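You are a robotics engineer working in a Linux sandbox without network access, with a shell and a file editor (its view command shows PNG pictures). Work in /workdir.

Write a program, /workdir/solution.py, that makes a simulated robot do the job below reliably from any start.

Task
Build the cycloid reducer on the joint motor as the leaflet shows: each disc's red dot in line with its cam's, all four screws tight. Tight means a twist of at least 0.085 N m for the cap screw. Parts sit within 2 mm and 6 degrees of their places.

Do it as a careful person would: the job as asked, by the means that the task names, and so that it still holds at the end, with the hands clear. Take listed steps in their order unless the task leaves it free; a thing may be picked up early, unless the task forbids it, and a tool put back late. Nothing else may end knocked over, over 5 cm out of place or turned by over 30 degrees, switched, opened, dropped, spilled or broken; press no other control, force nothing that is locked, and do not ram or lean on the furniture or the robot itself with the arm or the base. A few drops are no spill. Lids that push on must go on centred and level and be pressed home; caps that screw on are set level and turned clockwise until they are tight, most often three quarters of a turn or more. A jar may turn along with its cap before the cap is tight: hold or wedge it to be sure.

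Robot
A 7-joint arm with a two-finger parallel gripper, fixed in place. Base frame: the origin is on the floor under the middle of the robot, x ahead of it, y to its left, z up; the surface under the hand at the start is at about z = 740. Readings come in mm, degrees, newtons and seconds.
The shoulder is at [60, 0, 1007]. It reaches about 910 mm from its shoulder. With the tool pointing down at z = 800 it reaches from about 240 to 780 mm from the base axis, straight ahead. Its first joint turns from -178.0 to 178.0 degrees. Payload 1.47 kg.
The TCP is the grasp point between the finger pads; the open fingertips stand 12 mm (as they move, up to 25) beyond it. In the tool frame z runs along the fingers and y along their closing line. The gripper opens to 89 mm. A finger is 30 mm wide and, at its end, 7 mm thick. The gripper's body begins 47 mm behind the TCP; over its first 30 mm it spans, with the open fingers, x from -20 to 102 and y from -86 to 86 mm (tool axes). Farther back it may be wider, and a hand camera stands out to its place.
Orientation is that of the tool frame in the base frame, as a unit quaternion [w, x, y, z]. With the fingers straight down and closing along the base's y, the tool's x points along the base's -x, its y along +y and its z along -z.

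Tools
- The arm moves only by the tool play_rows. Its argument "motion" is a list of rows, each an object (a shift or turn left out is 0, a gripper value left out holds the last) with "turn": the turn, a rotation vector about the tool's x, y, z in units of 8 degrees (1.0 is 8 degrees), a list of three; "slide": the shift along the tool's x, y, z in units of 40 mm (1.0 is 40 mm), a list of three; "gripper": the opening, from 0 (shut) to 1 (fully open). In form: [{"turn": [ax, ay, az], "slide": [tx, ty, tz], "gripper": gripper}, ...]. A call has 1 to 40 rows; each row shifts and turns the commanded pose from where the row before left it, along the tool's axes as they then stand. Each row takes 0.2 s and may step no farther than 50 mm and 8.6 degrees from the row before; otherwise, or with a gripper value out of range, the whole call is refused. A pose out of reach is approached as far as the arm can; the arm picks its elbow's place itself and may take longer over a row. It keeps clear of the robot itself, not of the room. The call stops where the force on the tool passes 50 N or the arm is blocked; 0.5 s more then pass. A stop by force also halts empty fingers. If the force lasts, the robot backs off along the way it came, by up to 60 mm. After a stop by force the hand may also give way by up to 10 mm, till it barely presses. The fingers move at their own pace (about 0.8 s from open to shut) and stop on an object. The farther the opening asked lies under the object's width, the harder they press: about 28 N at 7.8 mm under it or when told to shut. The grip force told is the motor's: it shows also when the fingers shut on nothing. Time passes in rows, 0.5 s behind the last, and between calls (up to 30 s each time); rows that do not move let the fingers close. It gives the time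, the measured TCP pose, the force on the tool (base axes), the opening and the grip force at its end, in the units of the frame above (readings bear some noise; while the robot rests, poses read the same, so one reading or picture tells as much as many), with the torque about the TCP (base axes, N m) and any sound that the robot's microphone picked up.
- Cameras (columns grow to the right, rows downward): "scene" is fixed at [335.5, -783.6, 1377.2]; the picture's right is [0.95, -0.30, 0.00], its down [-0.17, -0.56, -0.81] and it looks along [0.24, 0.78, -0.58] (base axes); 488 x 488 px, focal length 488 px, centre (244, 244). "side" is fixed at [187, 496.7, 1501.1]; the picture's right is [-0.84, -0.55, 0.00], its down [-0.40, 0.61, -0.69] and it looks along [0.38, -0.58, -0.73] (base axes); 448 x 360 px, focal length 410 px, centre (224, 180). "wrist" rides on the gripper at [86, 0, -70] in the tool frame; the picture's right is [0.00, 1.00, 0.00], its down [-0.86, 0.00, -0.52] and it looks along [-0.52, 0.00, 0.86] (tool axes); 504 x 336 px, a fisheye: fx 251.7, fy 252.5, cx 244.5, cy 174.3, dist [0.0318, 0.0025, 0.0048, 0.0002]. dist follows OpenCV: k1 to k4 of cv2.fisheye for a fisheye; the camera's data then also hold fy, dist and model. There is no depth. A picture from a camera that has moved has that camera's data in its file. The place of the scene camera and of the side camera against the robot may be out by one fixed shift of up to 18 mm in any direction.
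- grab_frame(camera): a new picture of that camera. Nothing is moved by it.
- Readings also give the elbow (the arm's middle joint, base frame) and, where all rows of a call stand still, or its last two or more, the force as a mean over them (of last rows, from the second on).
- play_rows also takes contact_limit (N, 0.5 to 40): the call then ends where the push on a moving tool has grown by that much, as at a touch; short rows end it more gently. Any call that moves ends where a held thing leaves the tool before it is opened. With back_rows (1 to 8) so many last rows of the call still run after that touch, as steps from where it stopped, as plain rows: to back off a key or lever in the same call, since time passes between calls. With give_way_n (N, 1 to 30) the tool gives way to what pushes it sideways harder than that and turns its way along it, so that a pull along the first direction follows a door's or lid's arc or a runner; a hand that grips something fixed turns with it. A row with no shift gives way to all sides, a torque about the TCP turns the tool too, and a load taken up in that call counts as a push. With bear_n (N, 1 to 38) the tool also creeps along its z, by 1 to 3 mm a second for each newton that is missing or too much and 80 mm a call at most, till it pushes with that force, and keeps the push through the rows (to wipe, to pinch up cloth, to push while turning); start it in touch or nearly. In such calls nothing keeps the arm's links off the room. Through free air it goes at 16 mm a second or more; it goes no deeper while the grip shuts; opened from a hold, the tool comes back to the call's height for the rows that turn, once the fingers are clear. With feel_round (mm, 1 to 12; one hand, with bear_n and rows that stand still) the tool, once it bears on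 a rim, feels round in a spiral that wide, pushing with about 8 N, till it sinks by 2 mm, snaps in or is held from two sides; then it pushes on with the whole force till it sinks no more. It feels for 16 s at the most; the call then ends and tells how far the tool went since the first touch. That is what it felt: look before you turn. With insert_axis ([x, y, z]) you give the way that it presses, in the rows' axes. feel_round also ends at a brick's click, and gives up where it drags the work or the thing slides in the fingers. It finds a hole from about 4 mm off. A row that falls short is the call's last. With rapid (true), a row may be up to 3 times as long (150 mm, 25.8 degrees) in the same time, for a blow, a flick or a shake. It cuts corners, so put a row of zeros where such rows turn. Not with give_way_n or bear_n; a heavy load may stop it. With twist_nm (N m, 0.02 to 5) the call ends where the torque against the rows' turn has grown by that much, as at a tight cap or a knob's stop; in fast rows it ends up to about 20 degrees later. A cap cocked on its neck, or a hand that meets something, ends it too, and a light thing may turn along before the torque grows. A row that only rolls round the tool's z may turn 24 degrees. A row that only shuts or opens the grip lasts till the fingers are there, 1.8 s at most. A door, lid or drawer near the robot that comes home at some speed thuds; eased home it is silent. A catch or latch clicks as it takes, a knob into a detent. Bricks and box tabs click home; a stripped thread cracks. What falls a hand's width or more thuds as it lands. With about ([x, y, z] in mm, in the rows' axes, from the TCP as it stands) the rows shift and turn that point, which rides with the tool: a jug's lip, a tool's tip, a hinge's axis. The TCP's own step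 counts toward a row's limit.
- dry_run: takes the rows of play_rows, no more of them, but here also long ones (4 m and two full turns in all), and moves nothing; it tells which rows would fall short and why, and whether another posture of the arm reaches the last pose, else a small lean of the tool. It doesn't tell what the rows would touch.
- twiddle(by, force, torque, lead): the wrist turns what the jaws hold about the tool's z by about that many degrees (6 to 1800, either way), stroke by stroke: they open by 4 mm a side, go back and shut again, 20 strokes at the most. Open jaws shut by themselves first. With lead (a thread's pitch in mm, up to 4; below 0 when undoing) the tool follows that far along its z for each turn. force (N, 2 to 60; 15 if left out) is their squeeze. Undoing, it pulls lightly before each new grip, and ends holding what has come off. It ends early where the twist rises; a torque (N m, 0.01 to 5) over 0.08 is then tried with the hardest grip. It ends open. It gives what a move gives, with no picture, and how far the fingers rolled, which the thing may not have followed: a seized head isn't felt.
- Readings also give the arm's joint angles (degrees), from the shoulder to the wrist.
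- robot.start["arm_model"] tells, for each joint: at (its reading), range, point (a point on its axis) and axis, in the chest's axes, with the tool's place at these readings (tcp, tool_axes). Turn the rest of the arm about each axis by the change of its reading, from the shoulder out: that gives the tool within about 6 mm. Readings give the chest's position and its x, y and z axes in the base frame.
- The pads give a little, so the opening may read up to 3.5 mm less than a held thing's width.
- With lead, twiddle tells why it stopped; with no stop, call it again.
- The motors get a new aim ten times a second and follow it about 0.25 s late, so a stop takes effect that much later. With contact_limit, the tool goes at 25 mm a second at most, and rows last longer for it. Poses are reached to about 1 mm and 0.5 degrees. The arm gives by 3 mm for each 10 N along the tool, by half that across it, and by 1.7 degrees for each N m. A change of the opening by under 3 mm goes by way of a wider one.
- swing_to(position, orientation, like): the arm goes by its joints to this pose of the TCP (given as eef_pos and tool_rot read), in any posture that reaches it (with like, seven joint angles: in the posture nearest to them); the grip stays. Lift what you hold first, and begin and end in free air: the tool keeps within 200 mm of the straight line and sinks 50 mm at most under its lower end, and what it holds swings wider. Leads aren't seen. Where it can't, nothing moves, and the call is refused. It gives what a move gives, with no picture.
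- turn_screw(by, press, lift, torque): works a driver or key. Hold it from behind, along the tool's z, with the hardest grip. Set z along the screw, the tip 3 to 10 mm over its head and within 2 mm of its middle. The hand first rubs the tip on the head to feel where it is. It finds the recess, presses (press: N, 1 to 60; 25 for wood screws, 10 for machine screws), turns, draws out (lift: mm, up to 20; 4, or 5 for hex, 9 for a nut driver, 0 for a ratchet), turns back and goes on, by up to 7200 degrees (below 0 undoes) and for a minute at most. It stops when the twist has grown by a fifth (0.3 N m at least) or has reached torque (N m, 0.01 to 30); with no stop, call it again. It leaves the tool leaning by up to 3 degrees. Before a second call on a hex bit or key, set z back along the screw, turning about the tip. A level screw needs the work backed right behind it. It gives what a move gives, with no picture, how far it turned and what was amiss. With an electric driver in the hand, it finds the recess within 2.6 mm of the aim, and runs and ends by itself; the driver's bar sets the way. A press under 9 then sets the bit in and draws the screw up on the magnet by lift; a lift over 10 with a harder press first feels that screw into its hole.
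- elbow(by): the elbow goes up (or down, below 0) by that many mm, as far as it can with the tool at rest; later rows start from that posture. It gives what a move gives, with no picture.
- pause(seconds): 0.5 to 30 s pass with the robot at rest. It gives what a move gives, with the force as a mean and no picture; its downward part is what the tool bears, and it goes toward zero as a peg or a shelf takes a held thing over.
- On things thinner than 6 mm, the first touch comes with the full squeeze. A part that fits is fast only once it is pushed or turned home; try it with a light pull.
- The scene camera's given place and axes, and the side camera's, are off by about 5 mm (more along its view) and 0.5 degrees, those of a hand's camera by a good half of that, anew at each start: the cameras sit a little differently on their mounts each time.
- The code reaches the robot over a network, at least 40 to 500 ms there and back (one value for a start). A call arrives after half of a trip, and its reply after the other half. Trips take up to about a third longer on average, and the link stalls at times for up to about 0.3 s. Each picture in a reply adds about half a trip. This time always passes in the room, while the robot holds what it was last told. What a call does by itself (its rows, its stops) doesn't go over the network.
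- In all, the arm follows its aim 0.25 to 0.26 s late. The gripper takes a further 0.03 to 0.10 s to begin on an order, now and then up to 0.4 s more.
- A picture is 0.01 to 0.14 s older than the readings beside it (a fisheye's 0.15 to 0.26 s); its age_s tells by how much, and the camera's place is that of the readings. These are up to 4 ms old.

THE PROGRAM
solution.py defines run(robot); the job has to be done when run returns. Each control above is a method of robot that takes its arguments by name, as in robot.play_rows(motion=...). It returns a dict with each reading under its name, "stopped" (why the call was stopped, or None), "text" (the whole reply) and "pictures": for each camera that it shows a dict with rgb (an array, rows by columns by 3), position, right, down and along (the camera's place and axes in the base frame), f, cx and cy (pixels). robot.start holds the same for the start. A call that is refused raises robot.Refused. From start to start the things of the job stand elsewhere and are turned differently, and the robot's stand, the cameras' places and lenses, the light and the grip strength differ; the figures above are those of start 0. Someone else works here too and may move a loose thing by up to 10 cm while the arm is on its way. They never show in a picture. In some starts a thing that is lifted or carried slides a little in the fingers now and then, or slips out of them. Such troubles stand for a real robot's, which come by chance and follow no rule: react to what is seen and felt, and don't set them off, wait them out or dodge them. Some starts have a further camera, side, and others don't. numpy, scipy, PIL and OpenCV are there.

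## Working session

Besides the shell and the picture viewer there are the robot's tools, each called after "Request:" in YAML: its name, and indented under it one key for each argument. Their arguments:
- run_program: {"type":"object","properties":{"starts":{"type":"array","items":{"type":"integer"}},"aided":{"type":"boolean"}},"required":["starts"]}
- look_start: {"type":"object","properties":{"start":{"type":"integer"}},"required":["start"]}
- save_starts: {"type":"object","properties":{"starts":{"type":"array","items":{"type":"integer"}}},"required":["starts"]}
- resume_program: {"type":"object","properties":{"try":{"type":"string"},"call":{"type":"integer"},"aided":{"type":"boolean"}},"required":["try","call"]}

Start 0 reads:
t: 0.0
eef_pos: [387.8, -252.6, 1052.4]
tool_rot: [0.0, 0.0, 1.0, 0.0]
force: [1.2, 0.7, 0.1]
moment: [-0.02, -0.02, 0.04]
grip_width: 88.9
gripper_force: 0.1
joint angles: [-38.9, -12.7, 1.2, 116.3, 0.3, 76.4, 142.2]
elbow: [49.3, 10.6, 1304.2]
chest position: [0.0, -0.1, 1007.1]
chest axes: [[1.0, -0.0002, 0.0], [0.0002, 1.0, 0.0], [0.0, 0.0, 1.0]]
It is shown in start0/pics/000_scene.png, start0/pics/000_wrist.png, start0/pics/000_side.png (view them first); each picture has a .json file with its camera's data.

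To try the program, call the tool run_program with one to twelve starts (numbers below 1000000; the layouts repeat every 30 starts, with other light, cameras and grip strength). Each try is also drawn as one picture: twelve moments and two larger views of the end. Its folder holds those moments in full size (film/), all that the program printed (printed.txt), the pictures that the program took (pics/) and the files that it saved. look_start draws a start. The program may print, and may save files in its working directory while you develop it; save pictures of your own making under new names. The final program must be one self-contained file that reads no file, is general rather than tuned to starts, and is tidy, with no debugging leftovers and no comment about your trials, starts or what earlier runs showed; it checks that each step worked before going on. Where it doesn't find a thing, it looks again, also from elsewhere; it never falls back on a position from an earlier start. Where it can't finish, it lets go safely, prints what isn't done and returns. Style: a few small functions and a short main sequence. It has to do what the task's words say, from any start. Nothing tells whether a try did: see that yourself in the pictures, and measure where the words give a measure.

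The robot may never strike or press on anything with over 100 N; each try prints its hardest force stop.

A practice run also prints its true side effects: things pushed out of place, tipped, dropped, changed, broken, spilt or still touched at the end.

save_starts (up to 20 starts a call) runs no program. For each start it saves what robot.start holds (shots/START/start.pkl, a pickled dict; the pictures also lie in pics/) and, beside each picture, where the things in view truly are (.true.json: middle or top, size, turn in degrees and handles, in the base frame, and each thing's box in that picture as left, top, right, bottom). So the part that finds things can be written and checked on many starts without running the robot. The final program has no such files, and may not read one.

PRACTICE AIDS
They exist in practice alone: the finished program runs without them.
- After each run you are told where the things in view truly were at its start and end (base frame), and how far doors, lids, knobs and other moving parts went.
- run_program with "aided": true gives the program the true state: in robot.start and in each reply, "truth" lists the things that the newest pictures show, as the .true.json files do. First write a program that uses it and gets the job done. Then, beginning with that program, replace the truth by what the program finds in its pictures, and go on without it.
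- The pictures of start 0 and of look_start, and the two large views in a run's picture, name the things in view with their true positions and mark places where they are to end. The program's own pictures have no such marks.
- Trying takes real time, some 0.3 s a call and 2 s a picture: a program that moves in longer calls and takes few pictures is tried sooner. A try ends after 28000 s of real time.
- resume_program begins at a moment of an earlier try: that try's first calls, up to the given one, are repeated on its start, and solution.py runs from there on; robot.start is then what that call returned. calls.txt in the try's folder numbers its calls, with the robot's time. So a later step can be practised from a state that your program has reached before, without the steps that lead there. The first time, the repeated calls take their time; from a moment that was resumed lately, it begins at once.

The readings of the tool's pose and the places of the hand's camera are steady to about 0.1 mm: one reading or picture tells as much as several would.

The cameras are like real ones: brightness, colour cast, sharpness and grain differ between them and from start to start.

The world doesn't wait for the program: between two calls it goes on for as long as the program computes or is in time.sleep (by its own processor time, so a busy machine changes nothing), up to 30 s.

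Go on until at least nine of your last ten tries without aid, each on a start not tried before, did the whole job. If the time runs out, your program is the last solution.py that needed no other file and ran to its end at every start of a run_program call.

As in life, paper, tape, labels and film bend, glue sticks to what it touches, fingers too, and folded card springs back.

```bash
cd /workdir; ls -laR . | head -60; cat start0/pics/*.json; nproc; free -g; python3 -c "import cv2, numpy, scipy; print(cv2.__version__, numpy.__version__, scipy.__version__)"
```

```text
.:
total 16
drwxr-xr-x  4 agent agent 4096 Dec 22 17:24 .
drwxr-xr-x 22 root  root  4096 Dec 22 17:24 ..
drwxr-xr-x  2 agent agent 4096 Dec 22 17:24 pics
drwxr-xr-x  3 agent agent 4096 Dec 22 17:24 start0

./pics:
total 8
drwxr-xr-x 2 agent agent 4096 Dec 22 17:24 .
drwxr-xr-x 4 agent agent 4096 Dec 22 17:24 ..

./start0:
total 12
drwxr-xr-x 3 agent agent 4096 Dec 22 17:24 .
drwxr-xr-x 4 agent agent 4096 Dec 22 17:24 ..
drwxr-xr-x 2 agent agent 4096 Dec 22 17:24 pics

./start0/pics:
total 840
drwxr-xr-x 2 agent agent   4096 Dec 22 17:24 .
drwxr-xr-x 3 agent agent   4096 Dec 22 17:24 ..
-rw-r--r-- 1 agent agent    196 Jan  1  1970 000_scene.json
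-rw-r--r-- 1 agent agent 343950 Jan  1  1970 000_scene.png
-rw-r--r-- 1 agent agent    197 Jan  1  1970 000_side.json
-rw-r--r-- 1 agent agent 258559 Jan  1  1970 000_side.png
-rw-r--r-- 1 agent agent    270 Jan  1  1970 000_wrist.json
-rw-r--r-- 1 agent agent 232709 Jan  1  1970 000_wrist.png
{"position": [335.5, -783.6, 1377.2], "right": [0.9543, -0.2988, 0.0], "down": [-0.1742, -0.5564, -0.8124], "along": [0.2427, 0.7753, -0.583], "f": 487.7, "cx": 244.0, "cy": 244.0, "age_s": 0.129}{"position": [187.0, 496.7, 1501.1], "right": [-0.8376, -0.5463, 0.0], "down": [-0.3968, 0.6083, -0.6875], "along": [0.3756, -0.5758, -0.7262], "f": 410.4, "cx": 224.0, "cy": 180.0, "age_s": 0.068}{"position": [301.4, -252.7, 1122.0], "right": [-0.0007, 1.0, 0.0021], "down": [0.8555, -0.0004, 0.5178], "along": [0.5178, 0.0021, -0.8555], "f": 251.7, "cx": 244.5, "cy": 174.3, "fy": 252.5, "dist": [0.0318, 0.0025, 0.0048, 0.0002], "model": "fisheye", "age_s": 0.237}2
               total        used        free      shared  buff/cache   available
Mem:               3           0           3           0           0           3
Swap:              0           0           0
4.12.0 2.3.5 1.16.1
```

View /workdir/start0/pics/000_scene.png

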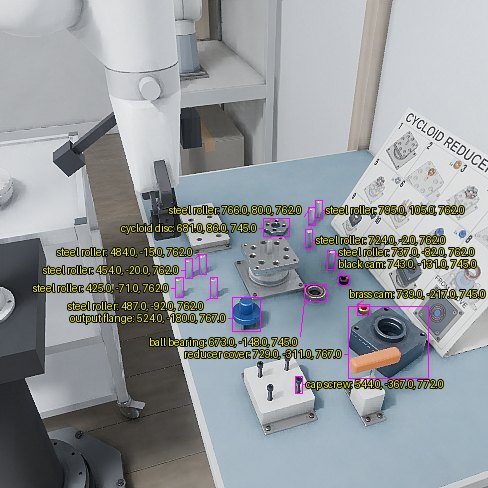

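View /workdir/start0/pics/000_wrist.png

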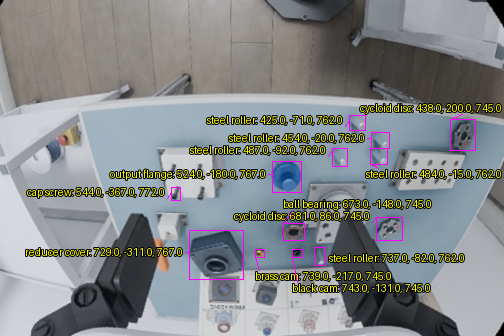

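View /workdir/start0/pics/000_side.png

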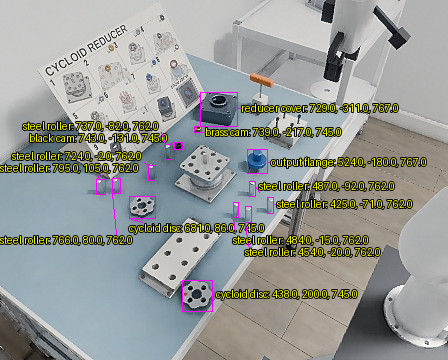

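Request:
save_starts:
  starts: [0,1,2,3,4,5,6,7,8,9,10,11,12,13,14,15,16,17,18,19]

```text
shots/0: start.pkl, pics/000_scene.true.json, pics/000_wrist.true.json, pics/000_side.true.json
shots/1: start.pkl, pics/000_scene.true.json, pics/000_wrist.true.json, pics/000_side.true.json
shots/2: start.pkl, pics/000_scene.true.json, pics/000_wrist.true.json, pics/000_side.true.json
shots/3: start.pkl, pics/000_scene.true.json, pics/000_wrist.true.json, pics/000_side.true.json
shots/4: start.pkl, pics/000_scene.true.json, pics/000_wrist.true.json, pics/000_side.true.json
shots/5: start.pkl, pics/000_scene.true.json, pics/000_wrist.true.json, pics/000_side.true.json
shots/6: start.pkl, pics/000_scene.true.json, pics/000_wrist.true.json, pics/000_side.true.json
shots/7: start.pkl, pics/000_scene.true.json, pics/000_wrist.true.json, pics/000_side.true.json
shots/8: start.pkl, pics/000_scene.true.json, pics/000_wrist.true.json, pics/000_side.true.json
shots/9: start.pkl, pics/000_scene.true.json, pics/000_wrist.true.json, pics/000_side.true.json
shots/10: start.pkl, pics/000_scene.true.json, pics/000_wrist.true.json, pics/000_side.true.json
shots/11: start.pkl, pics/000_scene.true.json, pics/000_wrist.true.json, pics/000_side.true.json
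shots/12: start.pkl, pics/000_scene.true.json, pics/000_wrist.true.json, pics/000_side.true.json
shots/13: start.pkl, pics/000_scene.true.json, pics/000_wrist.true.json, pics/000_side.true.json
shots/14: start.pkl, pics/000_scene.true.json, pics/000_wrist.true.json, pics/000_side.true.json
shots/15: start.pkl, pics/000_scene.true.json, pics/000_wrist.true.json, pics/000_side.true.json
shots/16: start.pkl, pics/000_scene.true.json, pics/000_wrist.true.json, pics/000_side.true.json
shots/17: start.pkl, pics/000_scene.true.json, pics/000_wrist.true.json, pics/000_side.true.json
shots/18: start.pkl, pics/000_scene.true.json, pics/000_wrist.true.json, pics/000_side.true.json
shots/19: start.pkl, pics/000_scene.true.json, pics/000_wrist.true.json, pics/000_side.true.json
```

```bash
cd /workdir; ls -la shots/0 shots/0/pics; for f in shots/0/pics/*.true.json; do echo $f; cat $f; echo; done; python3 -c "
import pickle
s=pickle.load(open('shots/0/start.pkl','rb'))
for k,v in s.items():
    if k=='pictures':
        for c,p in v.items(): print(c,{a:(b if a!='rgb' else b.shape) for a,b in p.items()})
    else: print(k,v)
"
```

```text
shots/0:
total 1684
drwxr-xr-x  3 agent agent    4096 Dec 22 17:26 .
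drwxr-xr-x 22 agent agent    4096 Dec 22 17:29 ..
drwxr-xr-x  2 agent agent    4096 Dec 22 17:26 pics
-rw-r--r--  1 agent agent 1709450 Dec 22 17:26 start.pkl

shots/0/pics:
total 800
drwxr-xr-x 2 agent agent   4096 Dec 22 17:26 .
drwxr-xr-x 3 agent agent   4096 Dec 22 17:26 ..
-rw-r--r-- 1 agent agent    196 Jan  1  1970 000_scene.json
-rw-r--r-- 1 agent agent 327356 Jan  1  1970 000_scene.png
-rw-r--r-- 1 agent agent   2728 Jan  1  1970 000_scene.true.json
-rw-r--r-- 1 agent agent    197 Jan  1  1970 000_side.json
-rw-r--r-- 1 agent agent 240096 Jan  1  1970 000_side.png
-rw-r--r-- 1 agent agent   2697 Jan  1  1970 000_side.true.json
-rw-r--r-- 1 agent agent    270 Jan  1  1970 000_wrist.json
-rw-r--r-- 1 agent agent 214724 Jan  1  1970 000_wrist.png
-rw-r--r-- 1 agent agent   2670 Jan  1  1970 000_wrist.true.json
shots/0/pics/000_scene.true.json
{"time_s": 0.0, "things": [{"name": "brass cam", "centre": [739.0, -217.0, 745.0], "size": [20.0, 20.0, 10.0], "yaw": 78.0, "tilt": 0, "foot_top_z": [740.0, 750.0], "box": [357, 304, 369, 315]}, {"name": "cycloid disc", "centre": [438.0, 200.0, 745.0], "size": [59.0, 60.0, 10.0], "yaw": 35.0, "tilt": 0, "foot_top_z": [740.0, 750.0]}, {"name": "black cam", "centre": [743.0, -131.0, 745.0], "size": [20.0, 20.0, 10.0], "yaw": 166.0, "tilt": 0, "foot_top_z": [740.0, 750.0], "box": [338, 275, 349, 285]}, {"name": "cycloid disc", "centre": [681.0, 86.0, 745.0], "size": [59.0, 60.0, 10.0], "yaw": 107.0, "tilt": 0, "foot_top_z": [740.0, 750.0], "box": [263, 218, 289, 236]}, {"name": "steel roller", "centre": [795.0, 105.0, 762.0], "size": [12.0, 12.0, 44.0], "yaw": 17.0, "tilt": 0, "foot_top_z": [740.0, 784.0], "box": [315, 200, 322, 218]}, {"name": "steel roller", "centre": [724.0, -2.0, 762.0], "size": [12.0, 12.0, 44.0], "yaw": 153.0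, "tilt": 0, "foot_top_z": [740.0, 784.0], "box": [305, 229, 312, 248]}, {"name": "steel roller", "centre": [425.0, -71.0, 762.0], "size": [12.0, 12.0, 44.0], "yaw": -124.0, "tilt": 0, "foot_top_z": [740.0, 784.0], "box": [175, 277, 183, 297]}, {"name": "steel roller", "centre": [487.0, -92.0, 762.0], "size": [12.0, 12.0, 44.0], "yaw": 12.0, "tilt": 0, "foot_top_z": [740.0, 784.0], "box": [210, 277, 217, 298]}, {"name": "steel roller", "centre": [484.0, -15.0, 762.0], "size": [12.0, 12.0, 44.0], "yaw": 51.0, "tilt": 0, "foot_top_z": [740.0, 784.0], "box": [199, 254, 206, 274]}, {"name": "steel roller", "centre": [454.0, -20.0, 762.0], "size": [12.0, 12.0, 44.0], "yaw": 82.0, "tilt": 0, "foot_top_z": [740.0, 784.0], "box": [185, 258, 192, 278]}, {"name": "steel roller", "centre": [737.0, -82.0, 762.0], "size": [12.0, 12.0, 44.0], "yaw": -130.0, "tilt": 0, "foot_top_z": [740.0, 784.0], "box": [327, 250, 335, 269]}, {"name": "steel roller", "centre": [766.0, 80.0, 762.0], "size": [12.0, 12.0, 44.0], "yaw": -178.0, "tilt": 0, "foot_top_z": [740.0, 784.0], "box": [308, 207, 315, 225]}, {"name": "output flange", "centre": [524.0, -180.0, 767.0], "size": [50.0, 50.0, 55.0], "yaw": -176.0, "tilt": 0, "foot_top_z": [740.0, 795.0], "box": [232, 297, 260, 331]}, {"name": "ball bearing", "centre": [673.0, -148.0, 745.0], "size": [40.0, 40.0, 10.0], "yaw": -3.0, "tilt": 0, "foot_top_z": [740.0, 750.0], "box": [304, 284, 326, 301]}, {"name": "reducer cover", "centre": [729.0, -311.0, 767.0], "size": [92.0, 92.0, 54.0], "yaw": -161.0, "tilt": 0, "foot_top_z": [740.0, 794.0], "box": [348, 306, 428, 378]}, {"name": "cap screw", "centre": [544.0, -367.0, 772.0], "size": [10.0, 10.0, 56.0], "yaw": -90.0, "tilt": 0, "foot_top_z": [744.0, 800.0], "box": [295, 376, 302, 393]}]}
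shots/0/pics/000_side.true.json
{"time_s": 0.0, "things": [{"name": "brass cam", "centre": [739.0, -217.0, 745.0], "size": [20.0, 20.0, 10.0], "yaw": 78.0, "tilt": 0, "foot_top_z": [740.0, 750.0], "box": [194, 126, 201, 132]}, {"name": "cycloid disc", "centre": [438.0, 200.0, 745.0], "size": [59.0, 60.0, 10.0], "yaw": 35.0, "tilt": 0, "foot_top_z": [740.0, 750.0], "box": [182, 280, 212, 311]}, {"name": "black cam", "centre": [743.0, -131.0, 745.0], "size": [20.0, 20.0, 10.0], "yaw": 166.0, "tilt": 0, "foot_top_z": [740.0, 750.0], "box": [174, 142, 182, 149]}, {"name": "cycloid disc", "centre": [681.0, 86.0, 745.0], "size": [59.0, 60.0, 10.0], "yaw": 107.0, "tilt": 0, "foot_top_z": [740.0, 750.0], "box": [129, 196, 155, 218]}, {"name": "steel roller", "centre": [795.0, 105.0, 762.0], "size": [12.0, 12.0, 44.0], "yaw": 17.0, "tilt": 0, "foot_top_z": [740.0, 784.0], "box": [96, 179, 105, 194]}, {"name": "steel roller", "centre": [724.0, -2.0, 762.0], "size": [12.0, 12.0, 44.0], "yaw": 153.0, "tilt": 0, "foot_top_z": [740.0, 784.0], "box": [148, 165, 155, 180]}, {"name": "steel roller", "centre": [425.0, -71.0, 762.0], "size": [12.0, 12.0, 44.0], "yaw": -124.0, "tilt": 0, "foot_top_z": [740.0, 784.0], "box": [267, 197, 273, 213]}, {"name": "steel roller", "centre": [487.0, -92.0, 762.0], "size": [12.0, 12.0, 44.0], "yaw": 12.0, "tilt": 0, "foot_top_z": [740.0, 784.0], "box": [249, 181, 255, 196]}, {"name": "steel roller", "centre": [484.0, -15.0, 762.0], "size": [12.0, 12.0, 44.0], "yaw": 51.0, "tilt": 0, "foot_top_z": [740.0, 784.0], "box": [233, 202, 238, 217]}, {"name": "steel roller", "centre": [454.0, -20.0, 762.0], "size": [12.0, 12.0, 44.0], "yaw": 82.0, "tilt": 0, "foot_top_z": [740.0, 784.0], "box": [245, 206, 251, 222]}, {"name": "steel roller", "centre": [737.0, -82.0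, 762.0], "size": [12.0, 12.0, 44.0], "yaw": -130.0, "tilt": 0, "foot_top_z": [740.0, 784.0], "box": [165, 144, 171, 159]}, {"name": "steel roller", "centre": [766.0, 80.0, 762.0], "size": [12.0, 12.0, 44.0], "yaw": -178.0, "tilt": 0, "foot_top_z": [740.0, 784.0], "box": [112, 178, 120, 193]}, {"name": "output flange", "centre": [524.0, -180.0, 767.0], "size": [50.0, 50.0, 55.0], "yaw": -176.0, "tilt": 0, "foot_top_z": [740.0, 795.0], "box": [247, 149, 267, 173]}, {"name": "ball bearing", "centre": [673.0, -148.0, 745.0], "size": [40.0, 40.0, 10.0], "yaw": -3.0, "tilt": 0, "foot_top_z": [740.0, 750.0]}, {"name": "reducer cover", "centre": [729.0, -311.0, 767.0], "size": [92.0, 92.0, 54.0], "yaw": -161.0, "tilt": 0, "foot_top_z": [740.0, 794.0], "box": [200, 92, 237, 126]}, {"name": "cap screw", "centre": [544.0, -367.0, 772.0], "size": [10.0, 10.0, 56.0], "yaw": -90.0, "tilt": 0, "foot_top_z": [744.0, 800.0]}]}
shots/0/pics/000_wrist.true.json
{"time_s": 0.0, "things": [{"name": "brass cam", "centre": [739.0, -217.0, 745.0], "size": [20.0, 20.0, 10.0], "yaw": 78.0, "tilt": 0, "foot_top_z": [740.0, 750.0], "box": [255, 249, 264, 257]}, {"name": "cycloid disc", "centre": [438.0, 200.0, 745.0], "size": [59.0, 60.0, 10.0], "yaw": 35.0, "tilt": 0, "foot_top_z": [740.0, 750.0], "box": [450, 119, 475, 150]}, {"name": "black cam", "centre": [743.0, -131.0, 745.0], "size": [20.0, 20.0, 10.0], "yaw": 166.0, "tilt": 0, "foot_top_z": [740.0, 750.0], "box": [292, 249, 302, 257]}, {"name": "cycloid disc", "centre": [681.0, 86.0, 745.0], "size": [59.0, 60.0, 10.0], "yaw": 107.0, "tilt": 0, "foot_top_z": [740.0, 750.0], "box": [376, 217, 402, 240]}, {"name": "steel roller", "centre": [795.0, 105.0, 762.0], "size": [12.0, 12.0, 44.0], "yaw": 17.0, "tilt": 0, "foot_top_z": [740.0, 784.0]},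 {"name": "steel roller", "centre": [724.0, -2.0, 762.0], "size": [12.0, 12.0, 44.0], "yaw": 153.0, "tilt": 0, "foot_top_z": [740.0, 784.0]}, {"name": "steel roller", "centre": [425.0, -71.0, 762.0], "size": [12.0, 12.0, 44.0], "yaw": -124.0, "tilt": 0, "foot_top_z": [740.0, 784.0], "box": [349, 115, 365, 130]}, {"name": "steel roller", "centre": [487.0, -92.0, 762.0], "size": [12.0, 12.0, 44.0], "yaw": 12.0, "tilt": 0, "foot_top_z": [740.0, 784.0], "box": [332, 148, 347, 166]}, {"name": "steel roller", "centre": [484.0, -15.0, 762.0], "size": [12.0, 12.0, 44.0], "yaw": 51.0, "tilt": 0, "foot_top_z": [740.0, 784.0], "box": [370, 148, 387, 164]}, {"name": "steel roller", "centre": [454.0, -20.0, 762.0], "size": [12.0, 12.0, 44.0], "yaw": 82.0, "tilt": 0, "foot_top_z": [740.0, 784.0], "box": [371, 132, 389, 148]}, {"name": "steel roller", "centre": [737.0, -82.0, 762.0], "size": [12.0, 12.0, 44.0], "yaw": -130.0, "tilt": 0, "foot_top_z": [740.0, 784.0], "box": [314, 247, 325, 265]}, {"name": "steel roller", "centre": [766.0, 80.0, 762.0], "size": [12.0, 12.0, 44.0], "yaw": -178.0, "tilt": 0, "foot_top_z": [740.0, 784.0]}, {"name": "output flange", "centre": [524.0, -180.0, 767.0], "size": [50.0, 50.0, 55.0], "yaw": -176.0, "tilt": 0, "foot_top_z": [740.0, 795.0], "box": [272, 161, 301, 192]}, {"name": "ball bearing", "centre": [673.0, -148.0, 745.0], "size": [40.0, 40.0, 10.0], "yaw": -3.0, "tilt": 0, "foot_top_z": [740.0, 750.0], "box": [283, 223, 304, 240]}, {"name": "reducer cover", "centre": [729.0, -311.0, 767.0], "size": [92.0, 92.0, 54.0], "yaw": -161.0, "tilt": 0, "foot_top_z": [740.0, 794.0], "box": [189, 230, 243, 279]}, {"name": "cap screw", "centre": [544.0, -367.0, 772.0], "size": [10.0, 10.0, 56.0], "yaw": -90.0, "tilt": 0, "foot_top_z": [744.0, 800.0], "box":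 [171, 187, 180, 200]}]}
stopped None
text t: 0.0
eef_pos: [387.8, -252.6, 1052.4]
tool_rot: [0.0, 0.0, 1.0, 0.0]
force: [1.2, 0.7, 0.1]
moment: [-0.02, -0.02, 0.04]
grip_width: 88.9
gripper_force: 0.1
joint angles: [-38.9, -12.7, 1.2, 116.3, 0.3, 76.4, 142.2]
elbow: [49.3, 10.6, 1304.2]
chest position: [0.0, -0.1, 1007.1]
chest axes: [[1.0, -0.0002, 0.0], [0.0002, 1.0, 0.0], [0.0, 0.0, 1.0]]
t 0.0
eef_pos [387.8, -252.6, 1052.4]
tool_rot [0.0, 0.0, 1.0, 0.0]
force [1.2, 0.7, 0.1]
moment [-0.02, -0.02, 0.04]
grip_width 88.9
gripper_force 0.1
joint angles [-38.9, -12.7, 1.2, 116.3, 0.3, 76.4, 142.2]
elbow [49.3, 10.6, 1304.2]
chest position [0.0, -0.1, 1007.1]
chest axes [[1.0, -0.0002, 0.0], [0.0002, 1.0, 0.0], [0.0, 0.0, 1.0]]
scene {'position': array([ 335.5, -783.6, 1377.2]), 'right': array([ 0.9543, -0.2988,  0.    ]), 'down': array([-0.1742, -0.5564, -0.8124]), 'along': array([ 0.2427,  0.7753, -0.583 ]), 'f': 487.7, 'cx': 244.0, 'cy': 244.0, 'age_s': 0.129, 'rgb': (488, 488, 3)}
wrist {'position': array([ 301.4, -252.7, 1122. ]), 'right': array([-7.0e-04,  1.0e+00,  2.1e-03]), 'down': array([ 8.555e-01, -4.000e-04,  5.178e-01]), 'along': array([ 0.5178,  0.0021, -0.8555]), 'f': 251.7, 'cx': 244.5, 'cy': 174.3, 'fy': 252.5, 'dist': array([0.0318, 0.0025, 0.0048, 0.0002]), 'model': 'fisheye', 'age_s': 0.237, 'rgb': (336, 504, 3)}
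side {'position': array([ 187. ,  496.7, 1501.1]), 'right': array([-0.8376, -0.5463,  0.    ]), 'down': array([-0.3968,  0.6083, -0.6875]), 'along': array([ 0.3756, -0.5758, -0.7262]), 'f': 410.4, 'cx': 224.0, 'cy': 180.0, 'age_s': 0.068, 'rgb': (360, 448, 3)}
arm_model {'at': [-38.95, -12.72, 1.2, 116.33, 0.27, 76.4, 142.17], 'range': [[-175.0, 175.0], [-116.0, 118.0], [-175.0, 175.0], [-3.0, 181.0], [-175.0, 175.0], [-95.0, 178.0], [-175.0, 175.0]], 'point': [[60.0, 0.0, 0.0], [60.0, 0.0, 0.0], [9.8, 40.6, 285.8], [50.3, 9.2, 297.4], [327.8, -205.9, 292.1], [327.8, -205.9, 292.1], [387.8, -252.5, 195.1]], 'axis': [[0.0, 0.0, 1.0], [0.6286, 0.7777, 0.0], [-0.1713, 0.1384, 0.9755], [0.6127, 0.7903, -0.0046], [0.7675, -0.5963, -0.2353], [0.6135, 0.7897, 0.0], [-0.0001, 0.0001, -1.0]], 'slides': [False, False, False, False, False, False, False], 'tcp': [387.8, -252.5, 45.3], 'tool_axes': [[-1.0, 0.0002, 0.0001], [0.0002, 1.0, 0.0001], [-0.0001, 0.0001, -1.0]]}
```

Request:
save_starts:
  starts: [20,21,22,23,24,25,26,27,28,29]

```text
shots/20: start.pkl, pics/000_scene.true.json, pics/000_wrist.true.json, pics/000_side.true.json
shots/21: start.pkl, pics/000_scene.true.json, pics/000_wrist.true.json, pics/000_side.true.json
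shots/22: start.pkl, pics/000_scene.true.json, pics/000_wrist.true.json, pics/000_side.true.json
shots/23: start.pkl, pics/000_scene.true.json, pics/000_wrist.true.json, pics/000_side.true.json
shots/24: start.pkl, pics/000_scene.true.json, pics/000_wrist.true.json, pics/000_side.true.json
shots/25: start.pkl, pics/000_scene.true.json, pics/000_wrist.true.json, pics/000_side.true.json
shots/26: start.pkl, pics/000_scene.true.json, pics/000_wrist.true.json, pics/000_side.true.json
shots/27: start.pkl, pics/000_scene.true.json, pics/000_wrist.true.json, pics/000_side.true.json
shots/28: start.pkl, pics/000_scene.true.json, pics/000_wrist.true.json, pics/000_side.true.json
shots/29: start.pkl, pics/000_scene.true.json, pics/000_wrist.true.json, pics/000_side.true.json
```

```bash
cd /workdir; mkdir -p v; cat > up.py <<'E'
import sys, cv2
# up.py in out scale [x0 y0 x1 y1]
im=cv2.imread(sys.argv[1]); s=float(sys.argv[3])
if len(sys.argv)>4:
    x0,y0,x1,y1=map(int,sys.argv[4:8]); im=im[y0:y1,x0:x1]
cv2.imwrite(sys.argv[2],cv2.resize(im,None,fx=s,fy=s,interpolation=cv2.INTER_CUBIC))
E
python3 up.py shots/0/pics/000_scene.png v/a.png 3.5 140 90 488 450; python3 up.py shots/0/pics/000_side.png v/b.png 3.5 20 0 340 330; python3 up.py shots/0/pics/000_wrist.png v/c.png 3; ls shots/*/pics/000_side.png
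```

```text
shots/0/pics/000_side.png
shots/1/pics/000_side.png
shots/10/pics/000_side.png
shots/11/pics/000_side.png
shots/12/pics/000_side.png
shots/13/pics/000_side.png
shots/14/pics/000_side.png
shots/15/pics/000_side.png
shots/16/pics/000_side.png
shots/17/pics/000_side.png
shots/18/pics/000_side.png
shots/19/pics/000_side.png
shots/2/pics/000_side.png
shots/20/pics/000_side.png
shots/21/pics/000_side.png
shots/22/pics/000_side.png
shots/23/pics/000_side.png
shots/24/pics/000_side.png
shots/25/pics/000_side.png
shots/26/pics/000_side.png
shots/27/pics/000_side.png
shots/28/pics/000_side.png
shots/29/pics/000_side.png
shots/3/pics/000_side.png
shots/4/pics/000_side.png
shots/5/pics/000_side.png
shots/6/pics/000_side.png
shots/7/pics/000_side.png
shots/8/pics/000_side.png
shots/9/pics/000_side.png
```

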